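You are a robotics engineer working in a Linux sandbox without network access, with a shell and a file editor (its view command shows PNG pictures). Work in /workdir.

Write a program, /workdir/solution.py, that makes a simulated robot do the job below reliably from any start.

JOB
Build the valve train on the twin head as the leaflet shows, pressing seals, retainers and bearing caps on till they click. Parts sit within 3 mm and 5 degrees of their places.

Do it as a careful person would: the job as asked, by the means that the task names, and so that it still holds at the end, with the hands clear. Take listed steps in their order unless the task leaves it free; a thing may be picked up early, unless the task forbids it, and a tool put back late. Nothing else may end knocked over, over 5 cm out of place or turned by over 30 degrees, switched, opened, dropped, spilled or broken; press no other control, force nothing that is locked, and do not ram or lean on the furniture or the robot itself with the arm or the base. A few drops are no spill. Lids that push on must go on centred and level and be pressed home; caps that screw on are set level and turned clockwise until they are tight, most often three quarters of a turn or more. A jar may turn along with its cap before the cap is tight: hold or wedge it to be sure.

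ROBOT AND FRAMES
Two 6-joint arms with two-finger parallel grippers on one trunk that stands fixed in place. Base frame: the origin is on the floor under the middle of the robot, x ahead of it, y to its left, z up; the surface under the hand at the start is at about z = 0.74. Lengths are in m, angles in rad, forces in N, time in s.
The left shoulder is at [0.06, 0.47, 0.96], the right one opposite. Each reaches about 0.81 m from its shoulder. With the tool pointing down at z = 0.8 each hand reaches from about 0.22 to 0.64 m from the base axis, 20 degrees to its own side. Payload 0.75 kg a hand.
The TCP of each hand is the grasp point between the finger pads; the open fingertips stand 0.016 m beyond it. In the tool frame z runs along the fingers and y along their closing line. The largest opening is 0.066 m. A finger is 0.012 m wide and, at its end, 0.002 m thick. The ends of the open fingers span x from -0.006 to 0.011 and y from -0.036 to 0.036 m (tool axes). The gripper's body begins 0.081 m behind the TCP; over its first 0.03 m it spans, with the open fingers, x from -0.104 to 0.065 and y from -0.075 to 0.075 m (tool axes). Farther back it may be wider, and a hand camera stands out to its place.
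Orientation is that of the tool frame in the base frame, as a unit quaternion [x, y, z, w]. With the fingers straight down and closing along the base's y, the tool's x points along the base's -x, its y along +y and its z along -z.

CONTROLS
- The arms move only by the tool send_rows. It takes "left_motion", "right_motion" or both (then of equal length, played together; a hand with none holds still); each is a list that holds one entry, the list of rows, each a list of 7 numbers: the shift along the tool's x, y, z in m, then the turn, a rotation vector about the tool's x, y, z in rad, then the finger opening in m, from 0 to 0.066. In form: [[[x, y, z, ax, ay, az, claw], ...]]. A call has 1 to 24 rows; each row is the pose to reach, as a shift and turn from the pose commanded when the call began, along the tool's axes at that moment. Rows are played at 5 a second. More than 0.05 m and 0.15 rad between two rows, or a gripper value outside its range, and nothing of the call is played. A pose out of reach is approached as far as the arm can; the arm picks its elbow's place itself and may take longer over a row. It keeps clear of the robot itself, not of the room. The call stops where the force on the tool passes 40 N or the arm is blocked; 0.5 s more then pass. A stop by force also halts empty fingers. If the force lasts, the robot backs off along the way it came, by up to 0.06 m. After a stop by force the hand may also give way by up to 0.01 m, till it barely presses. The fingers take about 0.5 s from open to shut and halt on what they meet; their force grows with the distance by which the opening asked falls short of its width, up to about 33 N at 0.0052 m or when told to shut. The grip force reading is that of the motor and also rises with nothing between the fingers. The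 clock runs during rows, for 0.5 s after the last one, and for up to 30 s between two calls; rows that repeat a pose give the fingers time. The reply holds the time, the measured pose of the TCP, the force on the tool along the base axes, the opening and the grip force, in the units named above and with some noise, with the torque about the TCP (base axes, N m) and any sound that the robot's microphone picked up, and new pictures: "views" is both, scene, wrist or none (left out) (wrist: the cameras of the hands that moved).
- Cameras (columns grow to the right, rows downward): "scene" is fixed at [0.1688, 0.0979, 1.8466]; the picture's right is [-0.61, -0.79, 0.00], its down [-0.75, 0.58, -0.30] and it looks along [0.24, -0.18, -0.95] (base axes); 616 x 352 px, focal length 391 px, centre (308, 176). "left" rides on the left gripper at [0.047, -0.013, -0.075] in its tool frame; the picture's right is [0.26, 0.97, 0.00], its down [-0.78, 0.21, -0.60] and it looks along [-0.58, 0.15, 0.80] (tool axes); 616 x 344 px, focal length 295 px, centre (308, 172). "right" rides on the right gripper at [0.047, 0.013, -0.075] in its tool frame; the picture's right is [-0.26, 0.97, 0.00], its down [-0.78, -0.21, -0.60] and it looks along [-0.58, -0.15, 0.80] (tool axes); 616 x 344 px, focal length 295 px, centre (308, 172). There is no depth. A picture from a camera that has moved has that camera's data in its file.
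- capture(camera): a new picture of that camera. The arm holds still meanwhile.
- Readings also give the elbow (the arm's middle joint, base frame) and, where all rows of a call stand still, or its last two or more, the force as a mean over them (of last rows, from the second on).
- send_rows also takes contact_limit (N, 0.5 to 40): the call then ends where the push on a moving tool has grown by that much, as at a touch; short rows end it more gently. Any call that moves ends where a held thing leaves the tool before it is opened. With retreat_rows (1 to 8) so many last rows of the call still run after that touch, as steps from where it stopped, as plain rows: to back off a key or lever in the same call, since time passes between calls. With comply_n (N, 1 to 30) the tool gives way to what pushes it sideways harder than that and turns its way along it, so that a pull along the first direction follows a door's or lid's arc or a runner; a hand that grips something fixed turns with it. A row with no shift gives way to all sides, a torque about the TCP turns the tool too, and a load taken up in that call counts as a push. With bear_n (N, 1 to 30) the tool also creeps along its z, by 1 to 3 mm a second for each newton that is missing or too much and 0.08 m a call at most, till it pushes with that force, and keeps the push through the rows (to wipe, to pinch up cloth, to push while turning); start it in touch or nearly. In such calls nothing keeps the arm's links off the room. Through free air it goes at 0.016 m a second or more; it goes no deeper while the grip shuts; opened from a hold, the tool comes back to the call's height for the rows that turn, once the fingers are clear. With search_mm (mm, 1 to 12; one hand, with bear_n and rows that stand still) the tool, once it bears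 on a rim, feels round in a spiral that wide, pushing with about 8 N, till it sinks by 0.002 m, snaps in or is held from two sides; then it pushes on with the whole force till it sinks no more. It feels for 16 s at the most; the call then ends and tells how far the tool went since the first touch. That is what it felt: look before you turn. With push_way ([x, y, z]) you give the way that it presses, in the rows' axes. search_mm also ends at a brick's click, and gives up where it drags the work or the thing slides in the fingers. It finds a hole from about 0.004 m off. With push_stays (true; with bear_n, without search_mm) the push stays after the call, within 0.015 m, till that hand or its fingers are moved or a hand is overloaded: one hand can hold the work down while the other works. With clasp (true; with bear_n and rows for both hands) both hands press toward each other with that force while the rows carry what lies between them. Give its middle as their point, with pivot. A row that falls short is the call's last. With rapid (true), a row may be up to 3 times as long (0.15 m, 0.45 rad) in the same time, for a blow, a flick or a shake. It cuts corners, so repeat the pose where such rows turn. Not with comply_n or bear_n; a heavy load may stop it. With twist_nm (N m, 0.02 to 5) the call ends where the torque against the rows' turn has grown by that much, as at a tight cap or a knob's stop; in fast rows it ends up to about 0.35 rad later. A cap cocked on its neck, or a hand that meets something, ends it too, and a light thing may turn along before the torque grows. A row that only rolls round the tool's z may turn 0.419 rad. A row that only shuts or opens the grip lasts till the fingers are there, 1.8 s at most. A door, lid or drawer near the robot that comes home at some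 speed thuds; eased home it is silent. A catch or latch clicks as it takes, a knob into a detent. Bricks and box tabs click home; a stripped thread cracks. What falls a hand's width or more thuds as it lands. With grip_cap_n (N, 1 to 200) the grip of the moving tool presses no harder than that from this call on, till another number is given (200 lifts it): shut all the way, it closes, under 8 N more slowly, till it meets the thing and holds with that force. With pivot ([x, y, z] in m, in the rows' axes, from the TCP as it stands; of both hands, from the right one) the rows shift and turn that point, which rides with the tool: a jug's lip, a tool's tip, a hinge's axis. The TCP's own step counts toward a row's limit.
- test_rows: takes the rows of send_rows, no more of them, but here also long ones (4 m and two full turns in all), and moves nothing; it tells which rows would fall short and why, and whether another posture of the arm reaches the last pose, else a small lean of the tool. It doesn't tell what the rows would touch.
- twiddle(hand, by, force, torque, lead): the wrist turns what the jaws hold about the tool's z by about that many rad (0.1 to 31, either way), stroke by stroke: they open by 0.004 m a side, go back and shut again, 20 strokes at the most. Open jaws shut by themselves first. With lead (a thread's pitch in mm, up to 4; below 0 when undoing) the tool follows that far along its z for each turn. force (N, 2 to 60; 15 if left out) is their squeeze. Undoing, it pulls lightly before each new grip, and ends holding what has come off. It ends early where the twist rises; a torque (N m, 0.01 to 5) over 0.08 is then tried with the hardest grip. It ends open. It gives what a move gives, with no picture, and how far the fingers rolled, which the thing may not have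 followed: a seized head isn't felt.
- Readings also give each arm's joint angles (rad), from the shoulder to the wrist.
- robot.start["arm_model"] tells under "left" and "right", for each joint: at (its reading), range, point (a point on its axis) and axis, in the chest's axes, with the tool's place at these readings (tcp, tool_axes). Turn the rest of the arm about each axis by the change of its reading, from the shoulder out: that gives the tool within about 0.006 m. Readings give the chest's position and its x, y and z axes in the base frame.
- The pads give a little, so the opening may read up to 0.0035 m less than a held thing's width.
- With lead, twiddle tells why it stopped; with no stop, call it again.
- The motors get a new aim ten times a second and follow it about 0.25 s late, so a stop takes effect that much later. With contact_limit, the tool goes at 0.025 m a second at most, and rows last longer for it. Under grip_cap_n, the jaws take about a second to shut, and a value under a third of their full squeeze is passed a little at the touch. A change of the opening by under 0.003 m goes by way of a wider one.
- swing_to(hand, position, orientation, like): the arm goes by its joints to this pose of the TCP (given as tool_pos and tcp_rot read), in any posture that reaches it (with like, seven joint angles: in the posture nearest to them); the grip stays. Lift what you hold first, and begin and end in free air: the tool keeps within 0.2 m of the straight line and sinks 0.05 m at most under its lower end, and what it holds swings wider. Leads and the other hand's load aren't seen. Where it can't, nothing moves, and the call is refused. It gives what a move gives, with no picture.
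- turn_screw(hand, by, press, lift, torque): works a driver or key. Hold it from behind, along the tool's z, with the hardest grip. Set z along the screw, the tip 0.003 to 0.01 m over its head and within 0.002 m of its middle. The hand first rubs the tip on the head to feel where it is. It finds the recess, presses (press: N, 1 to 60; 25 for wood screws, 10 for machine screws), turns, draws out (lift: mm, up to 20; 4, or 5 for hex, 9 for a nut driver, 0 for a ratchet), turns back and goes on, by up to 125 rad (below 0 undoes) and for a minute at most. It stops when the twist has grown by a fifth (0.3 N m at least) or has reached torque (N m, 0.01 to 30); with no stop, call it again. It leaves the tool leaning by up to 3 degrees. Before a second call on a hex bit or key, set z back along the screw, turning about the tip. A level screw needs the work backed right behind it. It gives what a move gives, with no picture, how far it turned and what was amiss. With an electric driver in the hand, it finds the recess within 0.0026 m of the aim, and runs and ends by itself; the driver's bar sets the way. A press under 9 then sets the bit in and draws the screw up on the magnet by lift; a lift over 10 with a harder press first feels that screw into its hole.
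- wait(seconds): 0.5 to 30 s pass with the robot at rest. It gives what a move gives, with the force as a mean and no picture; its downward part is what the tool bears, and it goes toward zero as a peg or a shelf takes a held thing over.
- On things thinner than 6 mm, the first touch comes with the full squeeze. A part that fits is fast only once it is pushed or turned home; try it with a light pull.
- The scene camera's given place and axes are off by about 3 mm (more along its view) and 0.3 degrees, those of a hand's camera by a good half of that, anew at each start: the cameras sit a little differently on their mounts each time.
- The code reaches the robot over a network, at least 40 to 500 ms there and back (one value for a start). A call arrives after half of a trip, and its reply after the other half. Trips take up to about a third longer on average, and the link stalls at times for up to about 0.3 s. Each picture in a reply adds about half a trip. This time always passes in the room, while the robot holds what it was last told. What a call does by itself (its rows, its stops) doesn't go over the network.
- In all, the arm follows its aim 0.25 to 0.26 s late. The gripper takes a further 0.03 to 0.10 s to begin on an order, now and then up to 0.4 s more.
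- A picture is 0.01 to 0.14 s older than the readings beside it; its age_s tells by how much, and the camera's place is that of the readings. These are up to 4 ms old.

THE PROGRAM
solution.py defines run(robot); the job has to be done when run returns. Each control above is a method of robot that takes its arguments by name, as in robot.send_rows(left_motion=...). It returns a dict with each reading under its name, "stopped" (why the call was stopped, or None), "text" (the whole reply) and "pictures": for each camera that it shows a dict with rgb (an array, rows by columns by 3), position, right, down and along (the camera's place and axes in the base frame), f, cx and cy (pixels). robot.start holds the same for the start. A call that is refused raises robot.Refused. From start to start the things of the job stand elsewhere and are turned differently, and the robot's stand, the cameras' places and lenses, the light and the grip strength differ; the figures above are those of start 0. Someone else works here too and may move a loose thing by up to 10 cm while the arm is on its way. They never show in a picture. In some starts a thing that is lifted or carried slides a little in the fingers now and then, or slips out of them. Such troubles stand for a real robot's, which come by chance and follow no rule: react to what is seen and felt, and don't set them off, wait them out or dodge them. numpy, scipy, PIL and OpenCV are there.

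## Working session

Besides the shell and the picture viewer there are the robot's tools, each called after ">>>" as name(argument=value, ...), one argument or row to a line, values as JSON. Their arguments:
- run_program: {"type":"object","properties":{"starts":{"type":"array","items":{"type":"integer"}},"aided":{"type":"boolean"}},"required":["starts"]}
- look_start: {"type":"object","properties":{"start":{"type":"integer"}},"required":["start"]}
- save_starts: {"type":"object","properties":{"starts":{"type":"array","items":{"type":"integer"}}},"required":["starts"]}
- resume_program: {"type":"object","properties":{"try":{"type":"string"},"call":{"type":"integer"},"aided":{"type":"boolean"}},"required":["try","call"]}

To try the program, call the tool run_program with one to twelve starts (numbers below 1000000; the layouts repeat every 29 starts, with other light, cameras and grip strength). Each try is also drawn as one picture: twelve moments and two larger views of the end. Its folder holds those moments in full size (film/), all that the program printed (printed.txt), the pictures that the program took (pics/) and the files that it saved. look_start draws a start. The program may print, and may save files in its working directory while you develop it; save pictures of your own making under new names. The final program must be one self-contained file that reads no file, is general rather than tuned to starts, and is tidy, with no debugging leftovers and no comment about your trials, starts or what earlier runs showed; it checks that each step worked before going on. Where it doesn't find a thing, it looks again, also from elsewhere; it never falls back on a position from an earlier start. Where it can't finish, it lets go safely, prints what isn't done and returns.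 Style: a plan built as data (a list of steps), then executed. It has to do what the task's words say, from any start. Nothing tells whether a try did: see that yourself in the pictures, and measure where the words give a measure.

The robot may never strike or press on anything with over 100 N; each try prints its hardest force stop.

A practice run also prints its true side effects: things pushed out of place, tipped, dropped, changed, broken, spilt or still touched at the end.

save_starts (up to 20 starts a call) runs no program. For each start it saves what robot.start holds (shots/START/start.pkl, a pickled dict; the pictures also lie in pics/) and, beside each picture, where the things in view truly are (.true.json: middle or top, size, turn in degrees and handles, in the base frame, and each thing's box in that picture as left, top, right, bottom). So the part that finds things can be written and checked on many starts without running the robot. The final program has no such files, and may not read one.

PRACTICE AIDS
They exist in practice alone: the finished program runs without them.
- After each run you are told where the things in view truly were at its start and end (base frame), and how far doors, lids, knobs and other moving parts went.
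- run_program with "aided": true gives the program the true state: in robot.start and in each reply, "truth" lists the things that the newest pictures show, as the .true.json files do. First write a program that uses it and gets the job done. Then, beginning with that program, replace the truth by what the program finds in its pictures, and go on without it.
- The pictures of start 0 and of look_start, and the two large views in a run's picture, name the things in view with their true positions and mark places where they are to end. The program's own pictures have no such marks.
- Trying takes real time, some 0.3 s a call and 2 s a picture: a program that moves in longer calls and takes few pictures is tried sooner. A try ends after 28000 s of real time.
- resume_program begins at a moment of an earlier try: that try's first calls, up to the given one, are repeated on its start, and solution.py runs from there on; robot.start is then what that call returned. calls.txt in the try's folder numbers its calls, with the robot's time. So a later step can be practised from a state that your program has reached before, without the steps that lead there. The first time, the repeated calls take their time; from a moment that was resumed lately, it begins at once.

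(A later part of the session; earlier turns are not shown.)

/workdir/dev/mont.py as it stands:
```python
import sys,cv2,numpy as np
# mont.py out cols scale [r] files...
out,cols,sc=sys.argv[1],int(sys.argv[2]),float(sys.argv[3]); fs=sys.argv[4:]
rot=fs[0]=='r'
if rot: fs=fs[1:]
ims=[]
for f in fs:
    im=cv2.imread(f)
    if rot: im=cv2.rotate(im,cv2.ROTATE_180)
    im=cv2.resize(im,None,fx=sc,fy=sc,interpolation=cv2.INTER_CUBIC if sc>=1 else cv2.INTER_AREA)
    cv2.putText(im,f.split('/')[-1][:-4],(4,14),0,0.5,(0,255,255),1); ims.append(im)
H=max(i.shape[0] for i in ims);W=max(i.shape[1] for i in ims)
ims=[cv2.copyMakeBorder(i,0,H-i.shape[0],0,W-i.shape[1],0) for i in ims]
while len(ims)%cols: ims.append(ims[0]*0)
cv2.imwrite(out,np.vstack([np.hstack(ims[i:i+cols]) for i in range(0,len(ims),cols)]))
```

View /workdir/v/a.png

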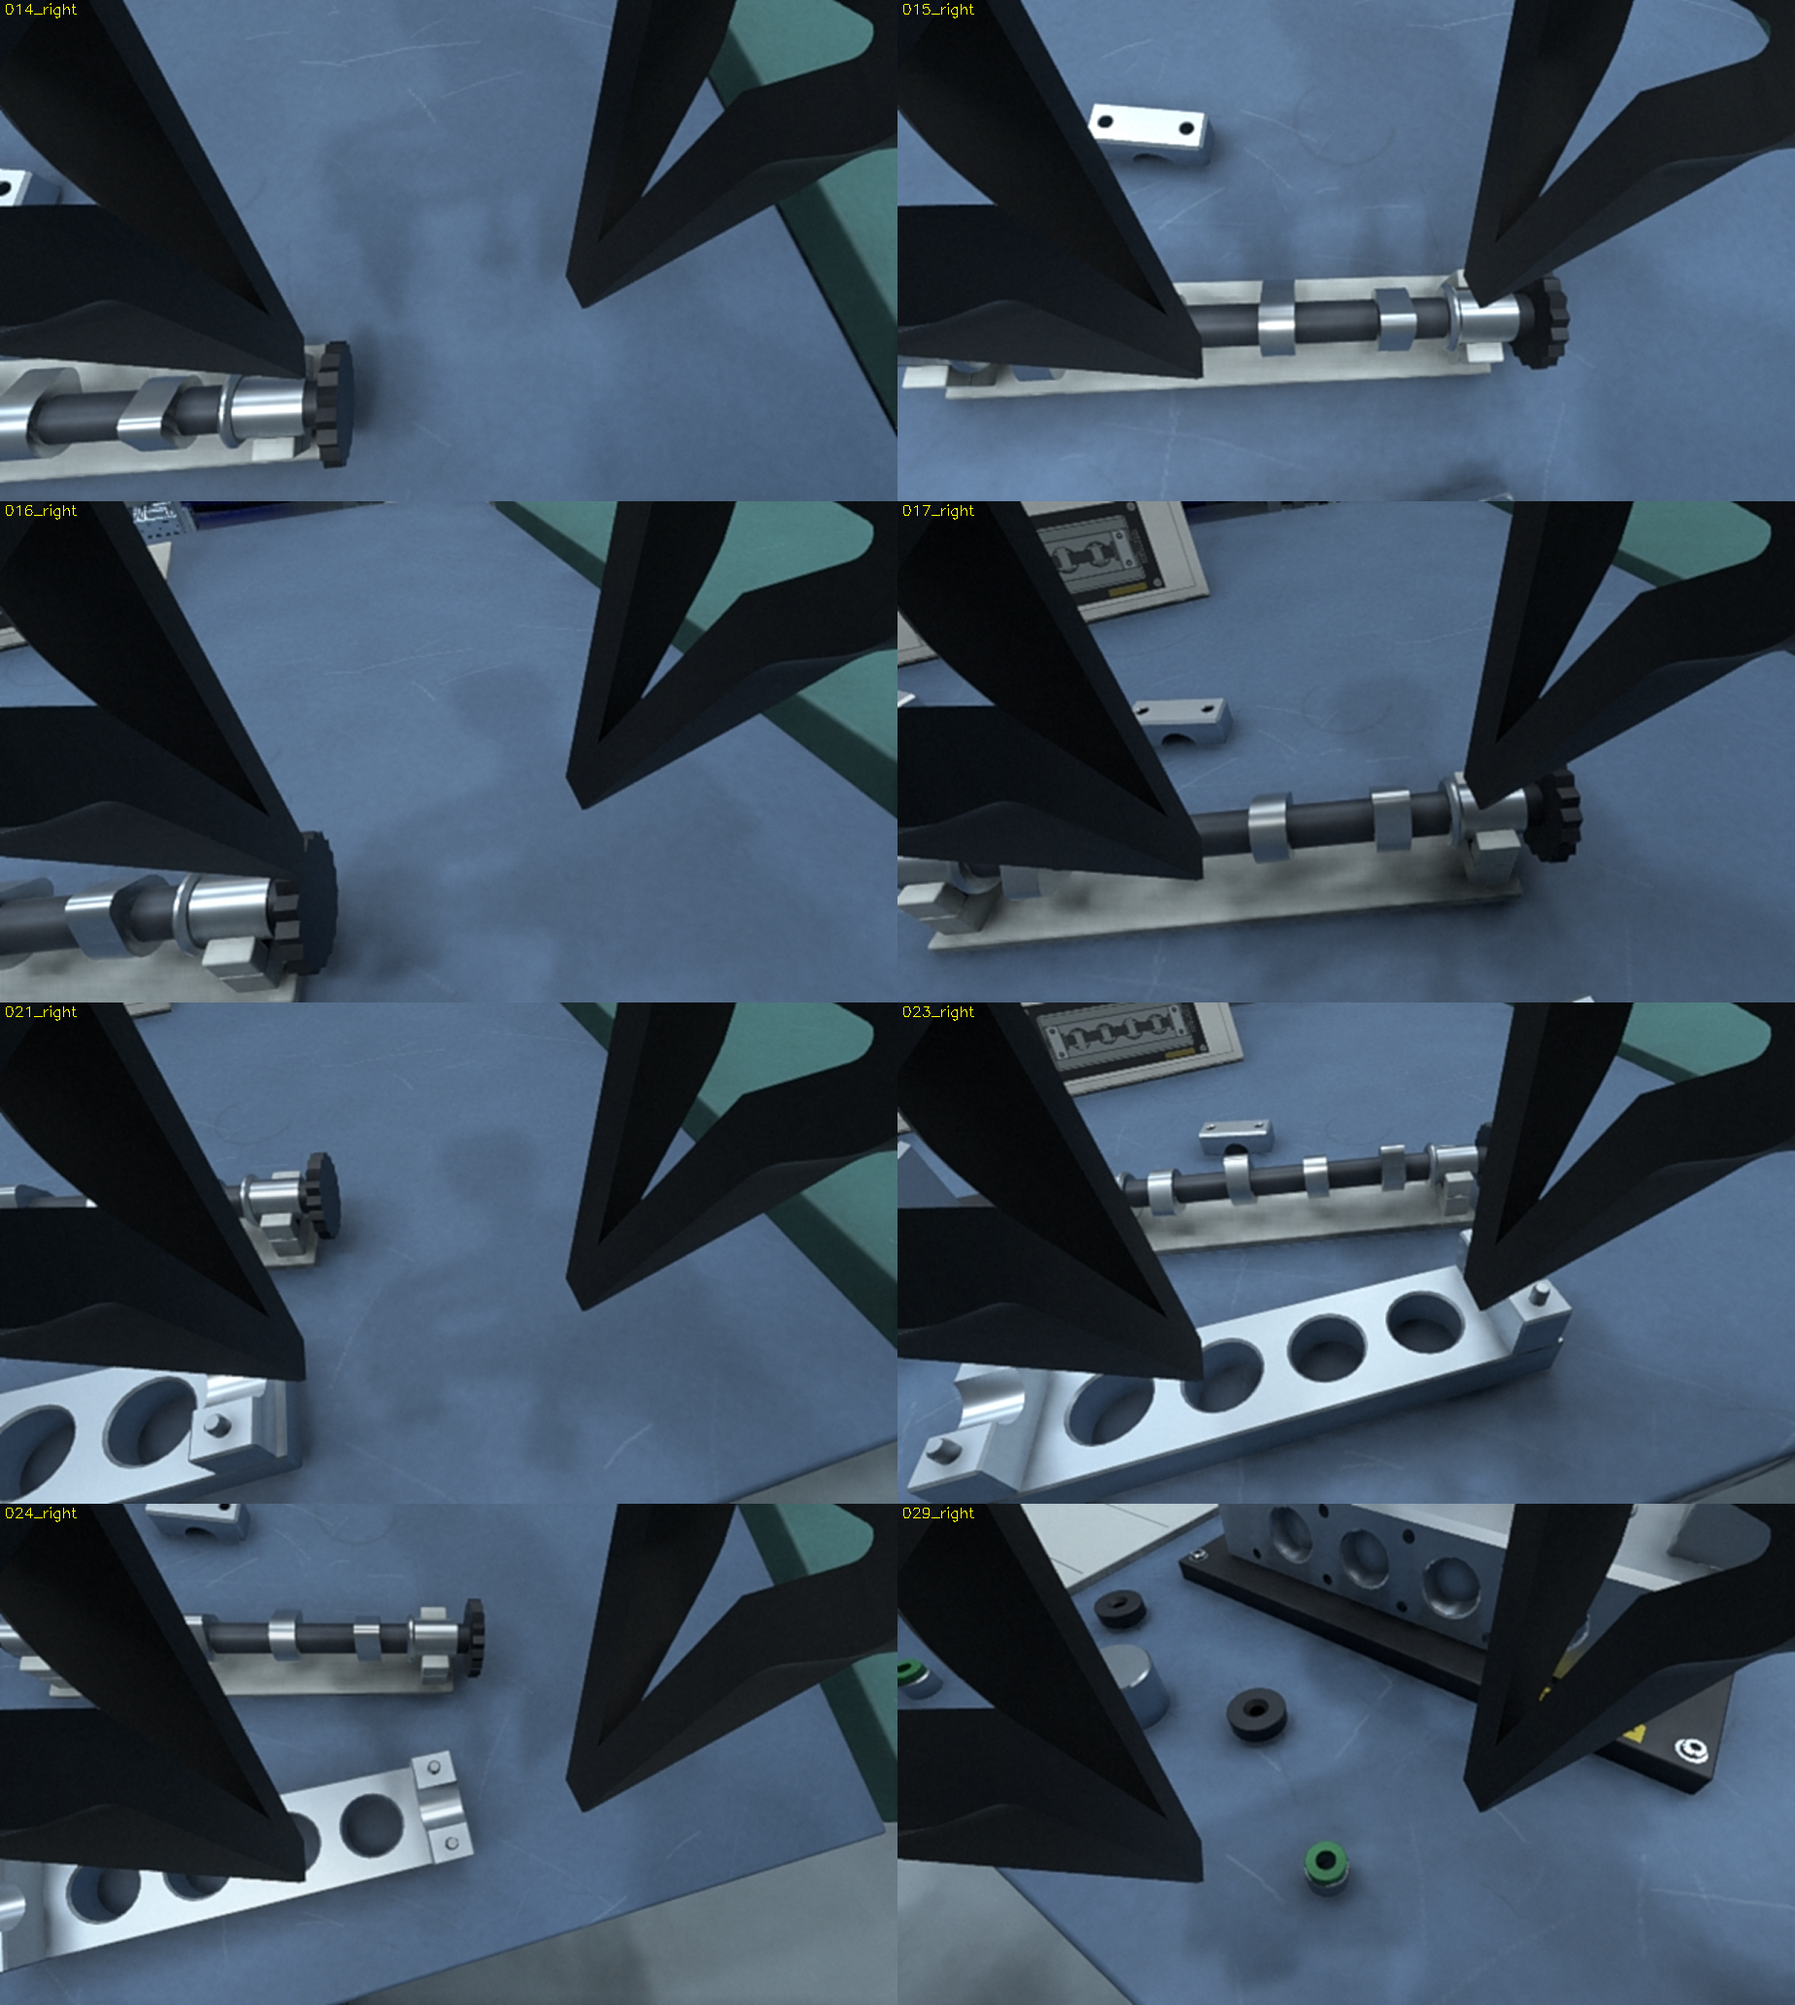

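View /workdir/v/b.png

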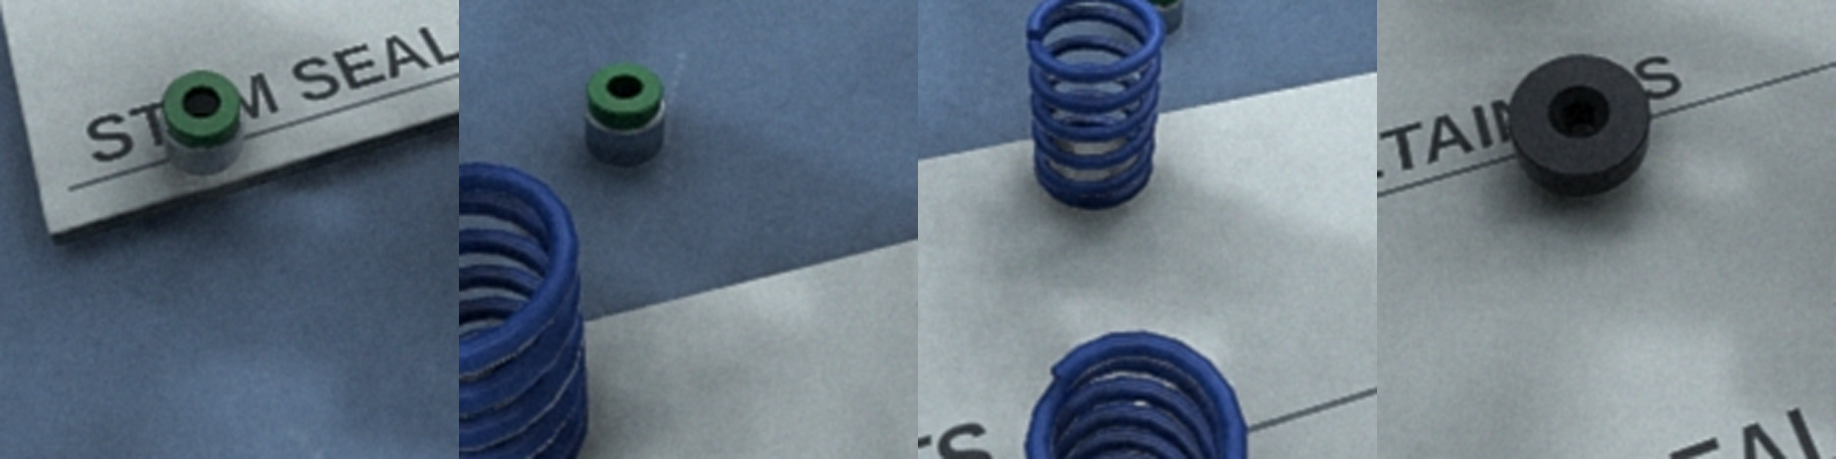

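```bash
cd /workdir; which gcc cc g++ clang; cat > dev/kin.py <<'EOF'
import numpy as np
from scipy.spatial.transform import Rotation as Rot
def rv(v): return Rot.from_rotvec(np.asarray(v,float)).as_matrix()
def tovec(R): return Rot.from_matrix(R).as_rotvec()
def Rz(a): c,s=np.cos(a),np.sin(a); return np.array([[c,-s,0],[s,c,0],[0,0,1.]])
def Ry(a): c,s=np.cos(a),np.sin(a); return np.array([[c,0,s],[0,1,0],[-s,0,c]])
SG={'left':-1,'right':1}
IDX=[0,1,3,4,5,6]
G=dict(l1=.3059,off=.1958,l2=.300,l3=.1997)
def fk(h,q,G=G):
    s=SG[h]; R=Rz(s*q[0]); p=np.array([.06,-.47*s,.96])
    p=p+R@Ry(q[1]+G['off'])@[0,0,G['l1']]; R=R@Ry(q[1]+q[2]); p=p+R@[0,0,G['l2']]
    R=R@Rz(s*q[3])@Ry(q[4])@Rz(s*q[5]); return p+R@[0,0,G['l3']],R
def ik(h,p,R,G=G):
    s=SG[h]; w=p-R[:,2]*G['l3']-[.06,-.47*s,.96]; a=np.arctan2(w[1],w[0]); r=np.hypot(w[0],w[1]); d=np.hypot(r,w[2])
    l1,l2=G['l1'],G['l2']; e=np.arccos(np.clip((d*d-l1*l1-l2*l2)/(2*l1*l2),-1,1))
    u=np.arctan2(r,w[2])-np.arctan2(l2*np.sin(e),l1+l2*np.cos(e))
    M=(Rz(a)@Ry(u+e)).T@R
    b=np.arccos(np.clip(M[2,2],-1,1)); c=np.arctan2(M[1,2],M[0,2]); f=np.arctan2(M[2,1],-M[2,0])
    return np.array([s*a,u-G['off'],e+G['off'],s*c,b,s*f])
EOF
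python3 - <<'EOF'
import sys; sys.path.insert(0,'dev')
from kin import *
import pickle
from scipy.optimize import least_squares
np.set_printoptions(precision=4,suppress=True,linewidth=170)
D=[]
for f in ['runs/004_start0/log.pkl','runs/005_start0/log.pkl']:
    for tag,r,c in pickle.load(open(f,'rb')):
        for h in SG:
            if h+'_tool_pos' in r: D.append((h,np.array(r[h+'_joint angles'])[IDX],np.array(r[h+'_tool_pos']),Rot.from_quat(r[h+'_tcp_rot']).as_matrix()))
def res(x):
    g=dict(zip(G,x)); o=[]
    for h,q,p,R in D:
        P,Q=fk(h,q,g); o+=[*(P-p),*(tovec(Q@R.T)*.2)]
    return np.array(o)
r=least_squares(res,list(G.values())); print(r.x,np.std(r.fun.reshape(-1,6),0),np.abs(r.fun).max())
G.update(zip(G,r.x))
prev={}
for tag,r,c in pickle.load(open('runs/004_start0/log.pkl','rb')):
    for h in SG:
        if h+'_tool_pos' not in r: continue
        q=ik(h,np.array(r[h+'_tool_pos']),Rot.from_quat(r[h+'_tcp_rot']).as_matrix()); qc=ik(h,*c[h])
        if h in prev and np.abs(q-prev[h]).max()>.01: print(h[0],'q',q.round(2),'dir',np.sign(q-prev[h]).astype(int),'err mrad',((q-qc)*1e3).round(1),r[h+'_wrist_force'])
        prev[h]=q
# hidden error at the starts, from the boxes of small parts
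import json
for i in range(0,29,2):
    s=pickle.load(open(f'shots/{i}/start.pkl','rb'))
    for h in SG:
        P=s['pictures'][h]; R=np.array([P['right'],P['down'],P['along']]).T; T=[t for t in json.load(open(f'shots/{i}/pics/000_{h}.true.json'))['things'] if 'box' in t and max(t['size'])<.06]
        T=[t for t in T if t['box'][0]>1 and t['box'][1]>1 and t['box'][2]<614]
        if len(T)<5: continue
        X=np.array([t['centre'] for t in T]); U=np.array([[(t['box'][0]+t['box'][2])/2,(t['box'][1]+t['box'][3])/2] for t in T])
        def f(x):
            c=(X-P['position']-x[:3])@(rv(x[3:])@R); return np.r_[(c[:,:2]/c[:,2:]*P['f']+[308,172]-U).ravel(),x[:3]/.01]
        r=least_squares(f,np.zeros(6),loss='soft_l1'); print(i,h,len(T),P['f'],'dpos mm',(r.x[:3]*1e3).round(1),'rot deg',np.degrees(r.x[3:]).round(1),np.median(np.abs(r.fun)).round(2))
EOF
```

```text
[0.3058 0.1956 0.3002 0.1997] [0.0002 0.0003 0.0003 0.0002 0.0002 0.0003] 0.0008883993848395956
l q [ 0.46 -0.29  1.91  0.    1.54  0.46] dir [-1 -1  1  1 -1 -1] err mrad [-4.6  1.6 -1.7  7.1  5.5 -4.9] [4.5, -2.2, 2.5]
r q [ 0.82  0.22  1.57 -0.23  0.99  0.57] dir [-1 -1  1 -1 -1 -1] err mrad [  2.1  20.6 -11.    7.    9.2   5.2] [6.2, 7.2, 0.6]
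r q [ 0.75  0.66  0.93 -0.3   1.12  0.65] dir [-1  1 -1 -1  1  1] err mrad [ -0.1 -12.7  22.9   5.1  -1.2   1. ] [-7.8, -7.7, -1.4]
r q [ 0.83  0.91  0.5  -0.37  1.25  0.68] dir [ 1  1 -1 -1  1  1] err mrad [  4.9 -16.   28.7   9.3  -5.2  -0.2] [-8.6, -10.0, -2.3]
r q [ 0.73  0.82  0.99 -0.27  1.    0.67] dir [-1 -1  1  1 -1 -1] err mrad [ -0.9  35.3 -22.3   4.4  14.5   3.5] [10.2, 9.7, -1.7]
r q [ 0.8   1.06  0.52 -0.28  1.13  0.6 ] dir [ 1  1 -1 -1  1 -1] err mrad [  4.2 -20.   34.3   8.2  -9.4   6.2] [-8.8, -9.5, -0.1]
r q [ 0.81  0.22  1.57 -0.23  0.99  0.56] dir [ 1 -1  1  1 -1 -1] err mrad [ -7.2  17.2 -10.9   3.7   2.5  -4.7] [5.4, 5.7, 0.4]
r q [ 0.47 -0.29  1.92  0.01  1.51  0.47] dir [-1 -1  1  1  1 -1] err mrad [  5.    6.2   0.4   6.2 -12.1   4.6] [4.3, 1.6, 0.9]
l q [ 0.85  0.22  1.55 -0.31  1.06  0.79] dir [ 1  1 -1 -1 -1  1] err mrad [ 1.8 -8.4 10.5  3.6  8.4  6. ] [-3.5, 3.7, -1.1]
l q [ 0.73  0.63  0.98 -0.3   1.09  0.64] dir [-1  1 -1  1  1 -1] err mrad [ -1.  -10.6  15.6   3.4  -5.4   0.2] [-6.9, 6.3, -1.9]
l q [ 0.83  0.95  0.42 -0.36  1.29  0.67] dir [ 1  1 -1 -1  1  1] err mrad [  2.7  22.4 -53.1  12.4  30.8 -13.6] [-7.1, 7.4, -1.7]
l q [ 0.73  0.82  0.99 -0.27  1.    0.67] dir [-1 -1  1  1 -1  1] err mrad [  2.5  36.4 -21.4   0.2  15.7   4.6] [9.7, -10.2, -1.8]
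l q [ 0.78  0.96  0.7  -0.28  1.04  0.6 ] dir [ 1  1 -1 -1  1 -1] err mrad [  1.8   2.9 -10.7   8.7  14.7  -5.8] [-6.4, 6.9, 0.3]
l q [ 0.88  0.71  0.99 -0.18  1.27  0.74] dir [ 1 -1  1  1  1  1] err mrad [  0.3  28.8 -12.7  -4.8   3.2   1.3] [8.2, -10.6, -0.4]
l q [ 0.9   0.7   1.1  -0.13  1.25  0.76] dir [ 1 -1  1  1 -1  1] err mrad [-0.3 27.8 -9.7 -4.3  9.6 -1. ] [6.8, -10.2, -0.8]
0 left 9 295.4 dpos mm [ 2.4 -3.8 -2. ] rot deg [ 3.1 -1.1  0. ] 0.24
2 left 6 295.4 dpos mm [ 3.3 -1.1 -0.9] rot deg [0.4 0.4 2.4] 0.17
4 left 9 295.4 dpos mm [ 2.1  1.4 -2.9] rot deg [2.1 0.4 2.6] 0.52
6 left 10 295.4 dpos mm [-5.6 -4.9 -1.8] rot deg [-0.  -2.1  0.4] 0.26
8 left 6 295.4 dpos mm [0.2 0.6 2.1] rot deg [-2.3  1.2 -5. ] 0.11
10 left 8 295.4 dpos mm [ 1.  -2.1 -4.6] rot deg [ 0.7 -2.   2.2] 0.4
12 left 10 295.4 dpos mm [ 3.9  1.1 -2.5] rot deg [-1.7  1.9  1.5] 0.39
14 left 6 295.4 dpos mm [ 3.1 -2.8  1.7] rot deg [ 2.5 -1.1  1.1] 0.31
16 left 9 295.4 dpos mm [ 1.8  0.9 -1.3] rot deg [ 1.1  0.2 -0.8] 0.24
18 left 5 295.4 dpos mm [ 4.7 -4.2  1.1] rot deg [ 1.7 -0.5  4.6] 0.33
20 left 6 295.4 dpos mm [ 1.8  0.6 -3.4] rot deg [2.7 0.8 1.6] 0.19
22 left 5 295.4 dpos mm [ 1.9 -0.1 -1.7] rot deg [-0.5 -1.2 -0.4] 0.23
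22 right 8 295.4 dpos mm [  1.1 -10.8   7.6] rot deg [3.  4.6 2.4] 0.54
24 left 7 295.4 dpos mm [-1.5  0.2 -1.6] rot deg [ 1.1 -2.4  2.2] 0.15
26 left 8 295.4 dpos mm [ 4.8 -1.3 -3.6] rot deg [ 2.3 -0.5  1.3] 0.17
28 left 5 295.4 dpos mm [2.5 1.7 4.5] rot deg [-1.3  2.6  2.8] 0.25which: no gcc in (/usr/local/sbin:/usr/local/bin:/usr/sbin:/usr/bin:/sbin:/bin)
which: no cc in (/usr/local/sbin:/usr/local/bin:/usr/sbin:/usr/bin:/sbin:/bin)
which: no g++ in (/usr/local/sbin:/usr/local/bin:/usr/sbin:/usr/bin:/sbin:/bin)
which: no clang in (/usr/local/sbin:/usr/local/bin:/usr/sbin:/usr/bin:/sbin:/bin)
```

```bash
cd /workdir; python3 - <<'EOF'
import json
for i in range(29):
    seen={}
    for c in ['scene','left','right']:
        for t in json.load(open(f'shots/{i}/pics/000_{c}.true.json'))['things']: seen[(t['name'],tuple(t['centre']))]=t
    print(i,[(k[0].split()[-1],t['tilt'],k[1][:2]) for k,t in seen.items() if t['tilt'] not in(0,4)])
EOF
sed -i 's/G=dict(.*/G=dict(l1=.3058,off=.1956,l2=.3002,l3=.1997)/' dev/kin.py
cat > dev/x2.py <<'EOF'
import pickle,time
DOWN=np.diag([-1.,1,-1])
SH={'left':np.array([.06,.47,.96]),'right':np.array([.06,-.47,.96])}
def ori(az,tilt=0): return Rz(np.radians(az))@Ry(-np.radians(tilt))@DOWN
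LOG=[]
class X:
    def __init__(s,robot):
        s.r=robot; s.last=robot.start; s.cmd={}; s.claw={}
        for h in SH: s.cmd[h]=(s.pose(h)[0]+[0,0,.001],DOWN.copy()); s.claw[h]=.066
        s.rec('start',robot.start)
    def pose(s,h): return np.array(s.last[h+'_tool_pos']),Rot.from_quat(s.last[h+'_tcp_rot']).as_matrix()
    def q(s,h): return ik(h,*s.pose(h))
    def rec(s,tag,r):
        s.last={**s.last,**r}; LOG.append((tag,r,dict(s.cmd)))
        for l in r['text'].split('\n'):
            if not l.startswith(('left_','right_','chest','time','taken')) and 'joints allow' not in l: print('   !',l)
        return r
    def save(s): pickle.dump(LOG,open('log.pkl','wb'))
    def play(s,paths,tag='move',**kw):
        n=max(len(p) for p in paths.values()); views=kw.pop('views',None)
        for a in range(0,n,16):
            k=dict(kw)
            for h,P in paths.items():
                P=(P+[P[-1]]*n)[:n][a:a+16]; c,C=s.cmd[h]
                k[h+'_motion']=[[[*map(float,C.T@(p-c)),*map(float,tovec(C.T@R)),float(s.claw[h])] for p,R in P]]
                s.cmd[h]=P[-1]
            if views and a+16>=n: k['views']=views
            r=s.rec(tag,s.r.send_rows(**k))
            if r['stopped']:
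                for h in paths: s.cmd[h]=s.pose(h)
                break
        return r
    def jpath(s,h,q1):
        q0=ik(h,*s.cmd[h]); n=1
        while True:
            P=[fk(h,q0+(q1-q0)*i/n) for i in range(n+1)]
            if all(np.linalg.norm(a[0]-b[0])<.045 and np.linalg.norm(tovec(a[1].T@b[1]))<.125 for a,b in zip(P,P[1:])): return P[1:]
            n+=1
    def go(s,tag='move',views=None,**T): return s.play({h:s.jpath(h,ik(h,*t)) for h,t in T.items()},tag,views=views)
def polar(h,az,r,z,tilt=0,daz=0):
    a=az*SG[h]; return SH[h]*[1,1,0]+[r*np.cos(np.radians(a)),r*np.sin(np.radians(a)),z],ori(a+daz*SG[h],tilt)
EOF
cat dev/kin.py dev/x2.py > solution.py; cat >> solution.py <<'EOF'
def run(robot):
    x=X(robot); t=time.time(); print('start',time.strftime('%X'))
    x.claw={'left':0,'right':0}
    A=[(62,.27),(25,.2),(-10,.22),(-5,.44),(25,.44),(55,.46)]
    B=[(-10,.22),(-5,.44),(25,.44),(50,.46),(62,.27),(25,.2)]
    for a,b in zip(A,B):
        if a[0]==55: b=(25,.2)
        elif b[0]==25 and b[1]==.2: b=(62,.27)
        x.go('survey','wrist',left=polar('left',*a,.99,-8),right=polar('right',*b,.99,-8))
    for h,o in [('left','right'),('right','left')]:
        x.claw[h]=.066
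        x.go(**{h:polar(h,30,.3,1.02),o:polar(o,0,.25,1.0)})
        a0=50 if h=='left' else 45
        for az,r,z,tl,d in [(a0,.48,.97,0,0),(a0,.52,.92,0,-45),(a0,.56,.92,0,40),(a0,.54,.91,20,0),(a0,.44,.93,15,0),(a0+8,.57,.92,0,-90)]:
            x.go('head','wrist',**{h:polar(h,az,r,z,tl,d)})
        if h=='left': x.go(**{h:polar(h,30,.3,1.02)})
    x.rec('scene',robot.capture(camera='scene'))
    print('pics',time.time()-t)
    h='right'; x.go(right=polar(h,45,.62,.93,25)); q=ik(h,*x.cmd[h])
    for j,st in [(0,.002),(1,.008),(2,.008),(4,.004)]:
        for d in [1]*6+[-1]*10+[1]*4:
            q[j]+=d*st; x.play({h:[fk(h,q)]},f'j{j}')
    print('fric',time.time()-t, time.strftime('%X'))
    x.save()
EOF
```

```text
0 []
1 [('tappet', 21, (0.536, 0.214))]
2 []
3 [('tappet', 15, (0.293, 0.198))]
4 [('tappet', 15, (0.343, 0.331)), ('tappet', 18, (0.513, 0.069)), ('camshaft', 11, (0.564, -0.291))]
5 [('retainer', 29, (0.34, 0.069))]
6 [('spring', 90, (0.237, 0.231)), ('tappet', 15, (0.422, 0.436)), ('camshaft', 11, (0.531, -0.087))]
7 [('tappet', 14, (0.341, 0.388)), ('tappet', 18, (0.252, 0.141))]
8 []
9 [('spring', 90, (0.284, 0.32))]
10 [('tappet', 17, (0.493, 0.066))]
11 [('tappet', 21, (0.474, 0.381)), ('camshaft', 11, (0.566, -0.428)), ('seal', 90, (0.333, 0.389)), ('seal', 180, (0.577, 0.092))]
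12 []
13 [('spring', 65, (0.462, 0.15))]
14 [('camshaft', 11, (0.575, -0.268))]
15 [('tappet', 13, (0.585, 0.43)), ('camshaft', 11, (0.516, -0.291)), ('retainer', 25, (0.505, 0.167))]
16 []
17 [('camshaft', 11, (0.601, -0.403)), ('seal', 180, (0.527, 0.148))]
18 [('spring', 90, (0.474, 0.497)), ('camshaft', 11, (0.541, -0.187))]
19 []
20 [('seal', 180, (0.581, 0.367)), ('retainer', 34, (0.299, 0.171))]
21 [('retainer', 28, (0.208, 0.2)), ('seal', 90, (0.39, 0.383)), ('seal', 90, (0.382, 0.107))]
22 [('tappet', 17, (0.477, 0.075)), ('tappet', 20, (0.242, 0.131)), ('camshaft', 11, (0.344, -0.255))]
23 [('spring', 90, (0.321, 0.4)), ('spring', 90, (0.468, 0.114)), ('camshaft', 11, (0.526, -0.338)), ('retainer', 43, (0.363, 0.387))]
24 [('camshaft', 11, (0.575, -0.313))]
25 [('camshaft', 11, (0.558, -0.319))]
26 [('tappet', 18, (0.538, 0.231))]
27 [('seal', 90, (0.336, 0.387))]
28 [('spring', 90, (0.452, 0.401))]
```

>>> run_program(
  starts=[6,9,11,23],
  aided=true,
)

```text
start 6: the program ran to its end; ended at 133 s after 103 calls; force stops 0; side effects: none; picture: runs/006_start6/film.png
truly, at the start (base frame, m): blue valve spring middle [0.237, 0.231, 0.752], turned -95.0 degrees; bucket tappet middle [0.422, 0.436, 0.755], turned -14.0 degrees; blue valve spring middle [0.35, 0.21, 0.764], turned -84.0 degrees; bucket tappet middle [0.537, 0.087, 0.752], turned -173.0 degrees; blue valve spring middle [0.622, -0.063, 0.758], turned 75.0 degrees; bucket tappet middle [0.617, 0.098, 0.752], turned 9.0 degrees; blue valve spring middle [0.329, 0.515, 0.758], turned 70.0 degrees; bucket tappet middle [0.583, 0.246, 0.752], turned -30.0 degrees; cam housing middle [0.293, -0.338, 0.764], turned 113.0 degrees; camshaft middle [0.531, -0.087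, 0.756], turned 87.0 degrees; stem seal middle [0.243, 0.312, 0.746], turned 5.0 degrees; spring retainer middle [0.561, 0.419, 0.745], turned 34.0 degrees; stem seal middle [0.507, 0.304, 0.752], turned -145.0 degrees; spring retainer middle [0.419, 0.242, 0.751], turned 126.0 degrees; stem seal middle [0.552, 0.133, 0.746], turned -179.0 degrees; spring retainer middle [0.652, 0.472, 0.745], turned -18.0 degrees
truly, at the end (base frame, m): blue valve spring middle [0.237, 0.231, 0.752], turned -95.0 degrees; bucket tappet middle [0.422, 0.436, 0.755], turned -14.0 degrees; blue valve spring middle [0.35, 0.21, 0.764], turned -84.0 degrees; bucket tappet middle [0.537, 0.087, 0.752], turned -173.0 degrees; blue valve spring middle [0.622, -0.063, 0.758], turned 75.0 degrees; bucket tappet middle [0.617, 0.098, 0.752], turned 9.0 degrees; blue valve spring middle [0.329, 0.515, 0.758], turned 70.0 degrees; bucket tappet middle [0.583, 0.246, 0.752], turned -30.0 degrees; cam housing middle [0.293, -0.338, 0.764], turned 113.0 degrees; camshaft middle [0.531, -0.087, 0.756], turned 87.0 degrees; stem seal middle [0.243, 0.312, 0.746], turned 5.0 degrees; spring retainer middle [0.561, 0.419, 0.745], turned 34.0 degrees; stem seal middle [0.507, 0.304, 0.752], turned -145.0 degrees; spring retainer middle [0.419, 0.242, 0.751], turned 126.0 degrees; stem seal middle [0.552, 0.133, 0.746], turned -179.0 degrees; spring retainer middle [0.652, 0.472, 0.745], turned -18.0 degrees
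start 21:52:07
pics 46.768492698669434
fric 115.4500961303711 21:54:02

start 9: the program ran to its end; ended at 114 s after 103 calls; force stops 0; side effects: none; picture: runs/006_start9/film.png
truly, at the start (base frame, m): blue valve spring middle [0.474, 0.389, 0.758], turned -33.0 degrees; bucket tappet middle [0.426, 0.21, 0.758], turned -168.0 degrees; blue valve spring middle [0.284, 0.32, 0.752], turned 82.0 degrees; bucket tappet middle [0.615, -0.057, 0.752], turned -89.0 degrees; blue valve spring middle [0.534, 0.235, 0.764], turned 102.0 degrees; bucket tappet middle [0.373, 0.296, 0.758], turned 164.0 degrees; blue valve spring middle [0.374, -0.166, 0.758], turned -61.0 degrees; bucket tappet middle [0.493, 0.116, 0.758], turned -11.0 degrees; cam housing middle [0.341, -0.348, 0.764], turned 104.0 degrees; camshaft middle [0.488, -0.383, 0.77], turned -106.0 degrees; stem seal middle [0.422, 0.166, 0.752], turned -88.0 degrees; spring retainer middle [0.634, 0.137, 0.745], turned 37.0 degrees; stem seal middle [0.496, 0.279, 0.752], turned -71.0 degrees; spring retainer middle [0.348, -0.006, 0.745], turned -31.0 degrees; stem seal middle [0.351, 0.041, 0.746], turned -118.0 degrees; spring retainer middle [0.584, -0.112, 0.745], turned 30.0 degrees
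truly, at the end (base frame, m): blue valve spring middle [0.474, 0.389, 0.758], turned -33.0 degrees; bucket tappet middle [0.426, 0.21, 0.758], turned -168.0 degrees; blue valve spring middle [0.284, 0.32, 0.752], turned 82.0 degrees; bucket tappet middle [0.615, -0.057, 0.752], turned -89.0 degrees; blue valve spring middle [0.534, 0.235, 0.764], turned 102.0 degrees; bucket tappet middle [0.373, 0.296, 0.758], turned 164.0 degrees; bucket tappet middle [0.493, 0.116, 0.758], turned -11.0 degrees; cam housing middle [0.341, -0.348, 0.764], turned 104.0 degrees; camshaft middle [0.488, -0.383, 0.77], turned -106.0 degrees; stem seal middle [0.422, 0.166, 0.752], turned -88.0 degrees; spring retainer middle [0.634, 0.137, 0.745], turned 37.0 degrees; stem seal middle [0.496, 0.279, 0.752], turned -71.0 degrees; spring retainer middle [0.348, -0.006, 0.745], turned -31.0 degrees; stem seal middle [0.351, 0.041, 0.746], turned -118.0 degrees; spring retainer middle [0.584, -0.112, 0.745], turned 30.0 degrees; stem seal middle [0.513, 0.161, 0.752], turned 106.0 degrees
start 21:52:07
pics 44.89311075210571
fric 102.26584553718567 21:53:49

start 11: the program ran to its end; ended at 132 s after 103 calls; force stops 0; side effects: none; picture: runs/006_start11/film.png
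truly, at the start (base frame, m): blue valve spring middle [0.535, 0.164, 0.764], turned 33.0 degrees; bucket tappet middle [0.474, 0.381, 0.756], turned -136.0 degrees; blue valve spring middle [0.399, 0.427, 0.758], turned 22.0 degrees; bucket tappet middle [0.392, 0.187, 0.758], turned -8.0 degrees; blue valve spring middle [0.626, 0.241, 0.758], turned -148.0 degrees; bucket tappet middle [0.592, 0.05, 0.752], turned -68.0 degrees; blue valve spring middle [0.375, -0.041, 0.758], turned 119.0 degrees; bucket tappet middle [0.643, 0.324, 0.752], turned -105.0 degrees; cam housing middle [0.339, -0.311, 0.764], turned -70.0 degrees; camshaft middle [0.566, -0.428, 0.756], turned 73.0 degrees; stem seal middle [0.534, 0.357, 0.752], turned 61.0 degrees; spring retainer middle [0.622, 0.12, 0.745], turned -160.0 degrees; stem seal middle [0.333, 0.389, 0.747], turned -7.0 degrees; spring retainer middle [0.333, 0.076, 0.745], turned -168.0 degrees; stem seal middle [0.577, 0.092, 0.746], turned 17.0 degrees; spring retainer middle [0.344, 0.293, 0.751], turned 44.0 degrees
truly, at the end (base frame, m): blue valve spring middle [0.535, 0.164, 0.764], turned 33.0 degrees; bucket tappet middle [0.474, 0.381, 0.756], turned -136.0 degrees; blue valve spring middle [0.399, 0.427, 0.758], turned 22.0 degrees; bucket tappet middle [0.392, 0.187, 0.758], turned -8.0 degrees; blue valve spring middle [0.626, 0.241, 0.758], turned -148.0 degrees; bucket tappet middle [0.592, 0.05, 0.752], turned -68.0 degrees; blue valve spring middle [0.375, -0.041, 0.758], turned 119.0 degrees; bucket tappet middle [0.643, 0.324, 0.752], turned -105.0 degrees; cam housing middle [0.339, -0.311, 0.764], turned -70.0 degrees; camshaft middle [0.566, -0.428, 0.756], turned 73.0 degrees; stem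 seal middle [0.534, 0.357, 0.752], turned 61.0 degrees; spring retainer middle [0.622, 0.12, 0.745], turned -160.0 degrees; stem seal middle [0.333, 0.389, 0.747], turned -7.0 degrees; spring retainer middle [0.333, 0.076, 0.745], turned -168.0 degrees; stem seal middle [0.577, 0.092, 0.746], turned 17.0 degrees; spring retainer middle [0.344, 0.293, 0.751], turned 44.0 degrees
start 21:52:07
pics 46.143736839294434
fric 111.10770177841187 21:53:58

start 23: the program ran to its end; ended at 114 s after 103 calls; force stops 0; side effects: none; picture: runs/006_start23/film.png
truly, at the start (base frame, m): blue valve spring middle [0.53, 0.103, 0.758], turned 35.0 degrees; bucket tappet middle [0.404, 0.224, 0.758], turned 34.0 degrees; blue valve spring middle [0.554, 0.203, 0.764], turned 148.0 degrees; bucket tappet middle [0.645, -0.086, 0.752], turned 78.0 degrees; blue valve spring middle [0.321, 0.4, 0.752], turned -2.0 degrees; bucket tappet middle [0.589, 0.054, 0.752], turned 124.0 degrees; blue valve spring middle [0.468, 0.114, 0.752], turned 178.0 degrees; bucket tappet middle [0.318, 0.021, 0.752], turned 88.0 degrees; cam housing middle [0.345, -0.396, 0.764], turned -80.0 degrees; camshaft middle [0.526, -0.338, 0.756], turned 103.0 degrees; stem seal middle [0.359, 0.191, 0.752], turned 131.0 degrees; spring retainer middle [0.338, 0.094, 0.745], turned -123.0 degrees; stem seal middle [0.486, 0.25, 0.752], turned -28.0 degrees; spring retainer middle [0.363, 0.387, 0.75], turned 170.0 degrees; stem seal middle [0.283, -0.092, 0.746], turned 82.0 degrees; spring retainer middle [0.709, 0.299, 0.745], turned -18.0 degrees
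truly, at the end (base frame, m): blue valve spring middle [0.53, 0.103, 0.758], turned 35.0 degrees; bucket tappet middle [0.404, 0.224, 0.758], turned 34.0 degrees; blue valve spring middle [0.554, 0.203, 0.764], turned 148.0 degrees; bucket tappet middle [0.645, -0.086, 0.752], turned 78.0 degrees; blue valve spring middle [0.321, 0.4, 0.752], turned -2.0 degrees; bucket tappet middle [0.589, 0.054, 0.752], turned 124.0 degrees; blue valve spring middle [0.468, 0.114, 0.752], turned 178.0 degrees; bucket tappet middle [0.318, 0.021, 0.752], turned 88.0 degrees; cam housing middle [0.345, -0.396, 0.764], turned -80.0 degrees; camshaft middle [0.526, -0.338, 0.756], turned 103.0 degrees; stem seal middle [0.359, 0.191, 0.752], turned 131.0 degrees; spring retainer middle [0.338, 0.094, 0.745], turned -123.0 degrees; stem seal middle [0.486, 0.25, 0.752], turned -28.0 degrees; spring retainer middle [0.363, 0.387, 0.75], turned 170.0 degrees; stem seal middle [0.283, -0.092, 0.746], turned 82.0 degrees; spring retainer middle [0.709, 0.299, 0.745], turned -18.0 degrees
start 21:52:07
pics 43.23008465766907
fric 99.71028256416321 21:53:46
```

```bash
cd /workdir; python3 - <<'EOF'
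import sys; sys.path.insert(0,'dev')
from kin import *
import pickle
np.set_printoptions(precision=1,suppress=True,linewidth=170)
def jac(h,q):
    p,R=fk(h,q); J=np.zeros((6,6))
    for j in range(6):
        d=q.copy(); d[j]+=1e-6; P,Q=fk(h,d); J[:,j]=np.r_[P-p,tovec(Q@R.T)]/1e-6
    return J
for st in [6]:
  L=pickle.load(open(f'runs/006_start{st}/log.pkl','rb')); h='right'; q0=None
  for tag,r,c in L:
    if tag[0]!='j': continue
    q=ik(h,np.array(r[h+'_tool_pos']),Rot.from_quat(r[h+'_tcp_rot']).as_matrix()); qc=ik(h,*c[h])
    if q0 is None: q0=qc.copy(); print(q0*57.3)
    tau=jac(h,q).T@np.r_[r[h+'_wrist_force'],r[h+'_wrist_torque']]
    j=int(tag[1]); print(tag,r['time'],'cmd %.1f q %.1f e %.1f tau %.2f'%((qc-q0)[j]*1e3,(q-q0)[j]*1e3,(q-qc)[j]*1e3,tau[j]),(q-q0)*1e3)
EOF
python3 dev/mont.py v/a.png 3 1 r $(ls runs/006_start11/pics/*left.png | sed -n 2,13p)  $(ls runs/006_start11/pics/*right.png | sed -n 2,7p)
```

```text
[45.1 40.  57.9  0.  57.2 -0. ]
j0 55.0 cmd 0.0 q 0.6 e 0.6 tau 0.30 [  0.6  34.7 -13.9   0.9  20.3   2.8]
j0 55.9 cmd 2.0 q 0.8 e -1.2 tau -0.02 [ 0.8 31.5 -7.7 -1.  13.7  3.7]
j0 56.9 cmd 4.0 q 0.4 e -3.6 tau 0.18 [  0.4  32.5 -12.1   0.8  23.3  -1.9]
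j0 57.9 cmd 6.0 q 2.3 e -3.7 tau -0.30 [  2.3  32.6 -13.5   0.9  20.   -2.7]
j0 58.9 cmd 8.0 q 4.4 e -3.6 tau -0.17 [  4.4  32.4 -13.4   0.3  20.3  -2.3]
j0 59.9 cmd 10.0 q 7.6 e -2.4 tau 0.07 [  7.6  31.8 -11.9   0.6  16.8  -1.1]
j0 60.9 cmd 8.0 q 7.2 e -0.8 tau 0.33 [ 7.2 29.1 -6.8  2.1 11.6 -2.8]
j0 61.9 cmd 6.0 q 7.2 e 1.2 tau 0.52 [ 7.2 29.  -7.2  2.1 12.1 -2.8]
j0 62.9 cmd 4.0 q 7.0 e 3.0 tau 0.39 [ 7.  29.4 -9.   2.3 13.5 -3.1]
j0 64.0 cmd 2.0 q 5.8 e 3.8 tau 0.26 [  5.8  29.7 -10.8   0.7  15.7  -3.7]
j0 65.0 cmd 0.0 q 5.1 e 5.1 tau 0.07 [ 5.1 28.  -8.2 -0.5 13.3 -1.3]
j0 66.0 cmd -2.0 q 3.3 e 5.3 tau 0.28 [  3.3  29.1 -11.2  -1.3  17.5  -0.9]
j0 66.9 cmd -4.0 q 0.6 e 4.6 tau -0.06 [ 0.6 26.6 -7.5 -1.4 14.4 -1.7]
j0 68.0 cmd -6.0 q -1.5 e 4.5 tau 0.46 [-1.5 26.9 -9.7 -0.4 16.3 -4.2]
j0 68.9 cmd -8.0 q -4.3 e 3.7 tau 0.99 [ -4.3  27.  -11.2   0.8  17.7  -7.4]
j0 69.9 cmd -10.0 q -4.5 e 5.5 tau 0.06 [ -4.5  27.1 -12.4  -2.3  19.5  -1.9]
j0 70.8 cmd -8.0 q -4.6 e 3.4 tau -0.35 [ -4.6  27.3 -13.4  -2.2  20.4  -2.1]
j0 71.8 cmd -6.0 q -4.3 e 1.7 tau -0.10 [-4.3 24.8 -7.5 -4.6 13.2  1. ]
j0 72.8 cmd -4.0 q -4.6 e -0.6 tau 0.22 [ -4.6  26.2 -11.3  -4.1  17.6   3.1]
j0 73.8 cmd -2.0 q -3.8 e -1.8 tau 0.24 [-3.8 25.5 -9.9 -6.9 15.7  2.3]
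j1 74.7 cmd 8.0 q 26.5 e 18.5 tau -1.14 [ -4.5  26.5 -11.8  -1.   17.1  -2.4]
j1 75.9 cmd 16.0 q 25.7 e 9.7 tau 0.50 [-2.1 25.7 -9.3 -4.3 16.1  1.2]
j1 76.9 cmd 24.0 q 33.9 e 9.9 tau 0.39 [ -1.   33.9 -15.1  -5.6  22.8   3.5]
j1 77.9 cmd 32.0 q 41.4 e 9.4 tau 0.83 [ -2.5  41.4 -12.9  -1.6  20.7   1.4]
j1 78.8 cmd 40.0 q 43.7 e 3.7 tau -1.83 [ -2.4  43.7 -14.7  -1.1  15.4   0.6]
j1 79.8 cmd 48.0 q 49.6 e 1.6 tau -1.07 [ -2.2  49.6 -11.4  -1.8  11.    1.7]
j1 80.8 cmd 40.0 q 48.4 e 8.4 tau 0.08 [-2.2 48.4 -7.8 -2.6 11.3  0.2]
j1 81.7 cmd 32.0 q 48.3 e 16.3 tau -0.93 [ -1.6  48.3 -14.8  -2.9  18.4   0.9]
j1 82.7 cmd 24.0 q 49.1 e 25.1 tau 0.12 [ -2.2  49.1 -16.6   0.4  20.4  -1. ]
j1 83.7 cmd 16.0 q 49.0 e 33.0 tau 1.06 [ -1.6  49.  -16.8  -2.   21.6   0.6]
j1 84.6 cmd 8.0 q 43.6 e 35.6 tau 0.05 [ -0.9  43.6 -13.1  -3.   16.5   2.7]
j1 85.6 cmd 0.0 q 38.6 e 38.6 tau 1.98 [ -1.4  38.6 -11.6  -2.4  15.6   2. ]
j1 86.6 cmd -8.0 q 35.3 e 43.3 tau 2.13 [ -0.9  35.3 -14.6  -3.9  24.5   3. ]
j1 87.5 cmd -16.0 q 24.4 e 40.4 tau 0.48 [ -1.1  24.4 -19.7   1.2  25.4   2.1]
j1 88.5 cmd -24.0 q 12.4 e 36.4 tau -0.32 [ -0.8  12.4 -14.9  -0.7  18.1   2.3]
j1 89.4 cmd -32.0 q 9.3 e 41.3 tau 0.92 [ -0.3   9.3 -16.   -0.9  22.3   2.9]
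j1 90.4 cmd -24.0 q 8.7 e 32.7 tau 0.84 [ -1.2   8.7 -17.8   0.1  19.8   0.8]
j1 91.4 cmd -16.0 q 7.2 e 23.2 tau 0.63 [ -0.5   7.2 -15.3  -3.2  17.9   2.6]
j1 92.5 cmd -8.0 q 6.8 e 14.8 tau 1.09 [ -1.2   6.8 -17.1  -1.1  23.6   1.2]
j1 93.5 cmd 0.0 q 8.9 e 8.9 tau -0.65 [ -0.7   8.9 -17.5  -3.2  18.3   2.5]
j2 94.5 cmd 8.0 q -5.6 e -13.6 tau -0.70 [-1.   7.  -5.6 -1.3 12.   1.5]
j2 95.5 cmd 16.0 q -4.6 e -20.6 tau -0.98 [-0.8  9.3 -4.6 -4.8 16.9  1.9]
j2 96.5 cmd 24.0 q 10.5 e -13.5 tau -1.57 [-1.9  8.5 10.5  3.8 14.9 -1.5]
j2 97.4 cmd 32.0 q 12.3 e -19.7 tau -1.00 [-1.1  8.9 12.3  2.3 18.2 -5.8]
j2 98.4 cmd 40.0 q 21.0 e -19.0 tau -1.53 [-1.5 10.8 21.   0.6 19.4 -6.7]
j2 99.4 cmd 48.0 q 26.8 e -21.2 tau -1.19 [-1.7  9.7 26.8 -0.5 17.4 -6.6]
j2 100.4 cmd 40.0 q 25.4 e -14.6 tau 0.45 [-1.3 11.2 25.4  0.7 25.3 -6.5]
j2 101.4 cmd 32.0 q 24.2 e -7.8 tau 2.70 [-0.7  9.1 24.2 -1.4 20.4 -3.3]
j2 102.3 cmd 24.0 q 14.4 e -9.6 tau 2.54 [-1.3 10.  14.4  0.5 22.3 -4.7]
j2 103.3 cmd 16.0 q 2.1 e -13.9 tau 1.36 [-1.4 12.5  2.1  2.4 24.9 -6.1]
j2 104.3 cmd 8.0 q -5.3 e -13.3 tau 2.69 [-1.3 11.8 -5.3  1.9 21.8 -4.8]
j2 105.2 cmd 0.0 q -9.3 e -9.3 tau 2.61 [-1.6 11.5 -9.3  4.8 20.7 -6.8]
j2 106.2 cmd -8.0 q -20.4 e -12.4 tau 2.54 [ -1.2  11.1 -20.4   4.2  21.   -5.1]
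j2 107.2 cmd -16.0 q -29.3 e -13.3 tau -0.18 [ -1.9  12.3 -29.3   4.2  22.3  -6.6]
j2 108.2 cmd -24.0 q -35.7 e -11.7 tau 2.63 [ -1.9  13.5 -35.7   4.6  23.1  -6.7]
j2 109.2 cmd -32.0 q -46.1 e -14.1 tau 2.37 [ -0.7  12.8 -46.1   2.7  21.3  -3.8]
j2 110.2 cmd -24.0 q -39.2 e -15.2 tau -1.24 [ -1.1  13.4 -39.2   4.7  17.4  -4.9]
j2 111.1 cmd -16.0 q -31.5 e -15.5 tau -1.69 [ -0.8  14.7 -31.5   4.   13.2  -3.6]
j2 112.1 cmd -8.0 q -26.4 e -18.4 tau -0.65 [ -1.3  13.6 -26.4   0.7  17.4  -4. ]
j2 113.1 cmd 0.0 q -21.9 e -21.9 tau -1.58 [ -1.3  14.5 -21.9   2.1  20.   -4.6]
j4 114.2 cmd 4.0 q 14.9 e 10.9 tau 0.63 [-1.3 12.7 -5.7  1.6 14.9 -5.5]
j4 115.1 cmd 8.0 q 20.8 e 12.8 tau 0.33 [-1.2 13.6 -8.2  1.2 20.8 -5.2]
j4 116.3 cmd 12.0 q 30.3 e 18.3 tau 1.38 [ -1.6  14.7 -10.4   2.6  30.3  -5.2]
j4 117.3 cmd 16.0 q 27.6 e 11.6 tau 1.00 [-1.3 13.9 -8.8  1.6 27.6 -4.6]
j4 118.2 cmd 20.0 q 38.9 e 18.9 tau 1.52 [ -1.4  15.  -11.8   1.1  38.9  -5.7]
j4 119.2 cmd 24.0 q 38.3 e 14.3 tau -1.11 [ -1.4  15.1 -11.4   1.1  38.3  -5.7]
j4 120.2 cmd 20.0 q 37.5 e 17.5 tau 0.56 [ -1.4  14.5 -10.    1.1  37.5  -5.7]
j4 121.2 cmd 16.0 q 38.2 e 22.2 tau 1.83 [ -1.4  13.9 -12.7   2.3  38.2  -6.1]
j4 122.1 cmd 12.0 q 39.3 e 27.3 tau 1.03 [ -1.1  14.4 -14.3   2.2  39.3  -5.8]
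j4 123.1 cmd 8.0 q 31.0 e 23.0 tau 0.44 [ -1.7  15.3 -16.1   3.   31.   -5.5]
j4 124.1 cmd 4.0 q 31.2 e 27.2 tau 0.45 [ -1.8  15.7 -16.7   3.   31.2  -5.7]
j4 125.1 cmd -0.0 q 30.5 e 30.5 tau 1.73 [ -1.4  15.5 -17.7   2.   30.5  -4.9]
j4 126.0 cmd -4.0 q 15.7 e 19.7 tau -0.62 [ -1.3  15.2 -18.2   2.6  15.7  -6.6]
j4 127.0 cmd -8.0 q 15.1 e 23.1 tau 1.47 [ -1.6  15.3 -17.7   2.7  15.1  -6.9]
j4 128.0 cmd -12.0 q 12.1 e 24.1 tau -0.49 [ -1.7  16.2 -20.2   2.7  12.1  -5.1]
j4 128.9 cmd -16.0 q 12.1 e 28.1 tau 1.20 [ -1.6  16.6 -20.6   2.6  12.1  -5. ]
j4 129.9 cmd -12.0 q 12.4 e 24.4 tau -0.93 [ -1.4  16.9 -21.1   2.6  12.4  -4.8]
j4 130.9 cmd -8.0 q 9.7 e 17.7 tau 0.84 [ -1.6  14.9 -16.4   2.6   9.7  -5. ]
j4 131.8 cmd -4.0 q 9.7 e 13.7 tau -0.06 [ -1.6  14.9 -16.4   2.6   9.7  -5. ]
j4 132.8 cmd -0.0 q 11.5 e 11.5 tau -1.00 [ -1.4  16.  -16.8   1.3  11.5  -4.4]
```

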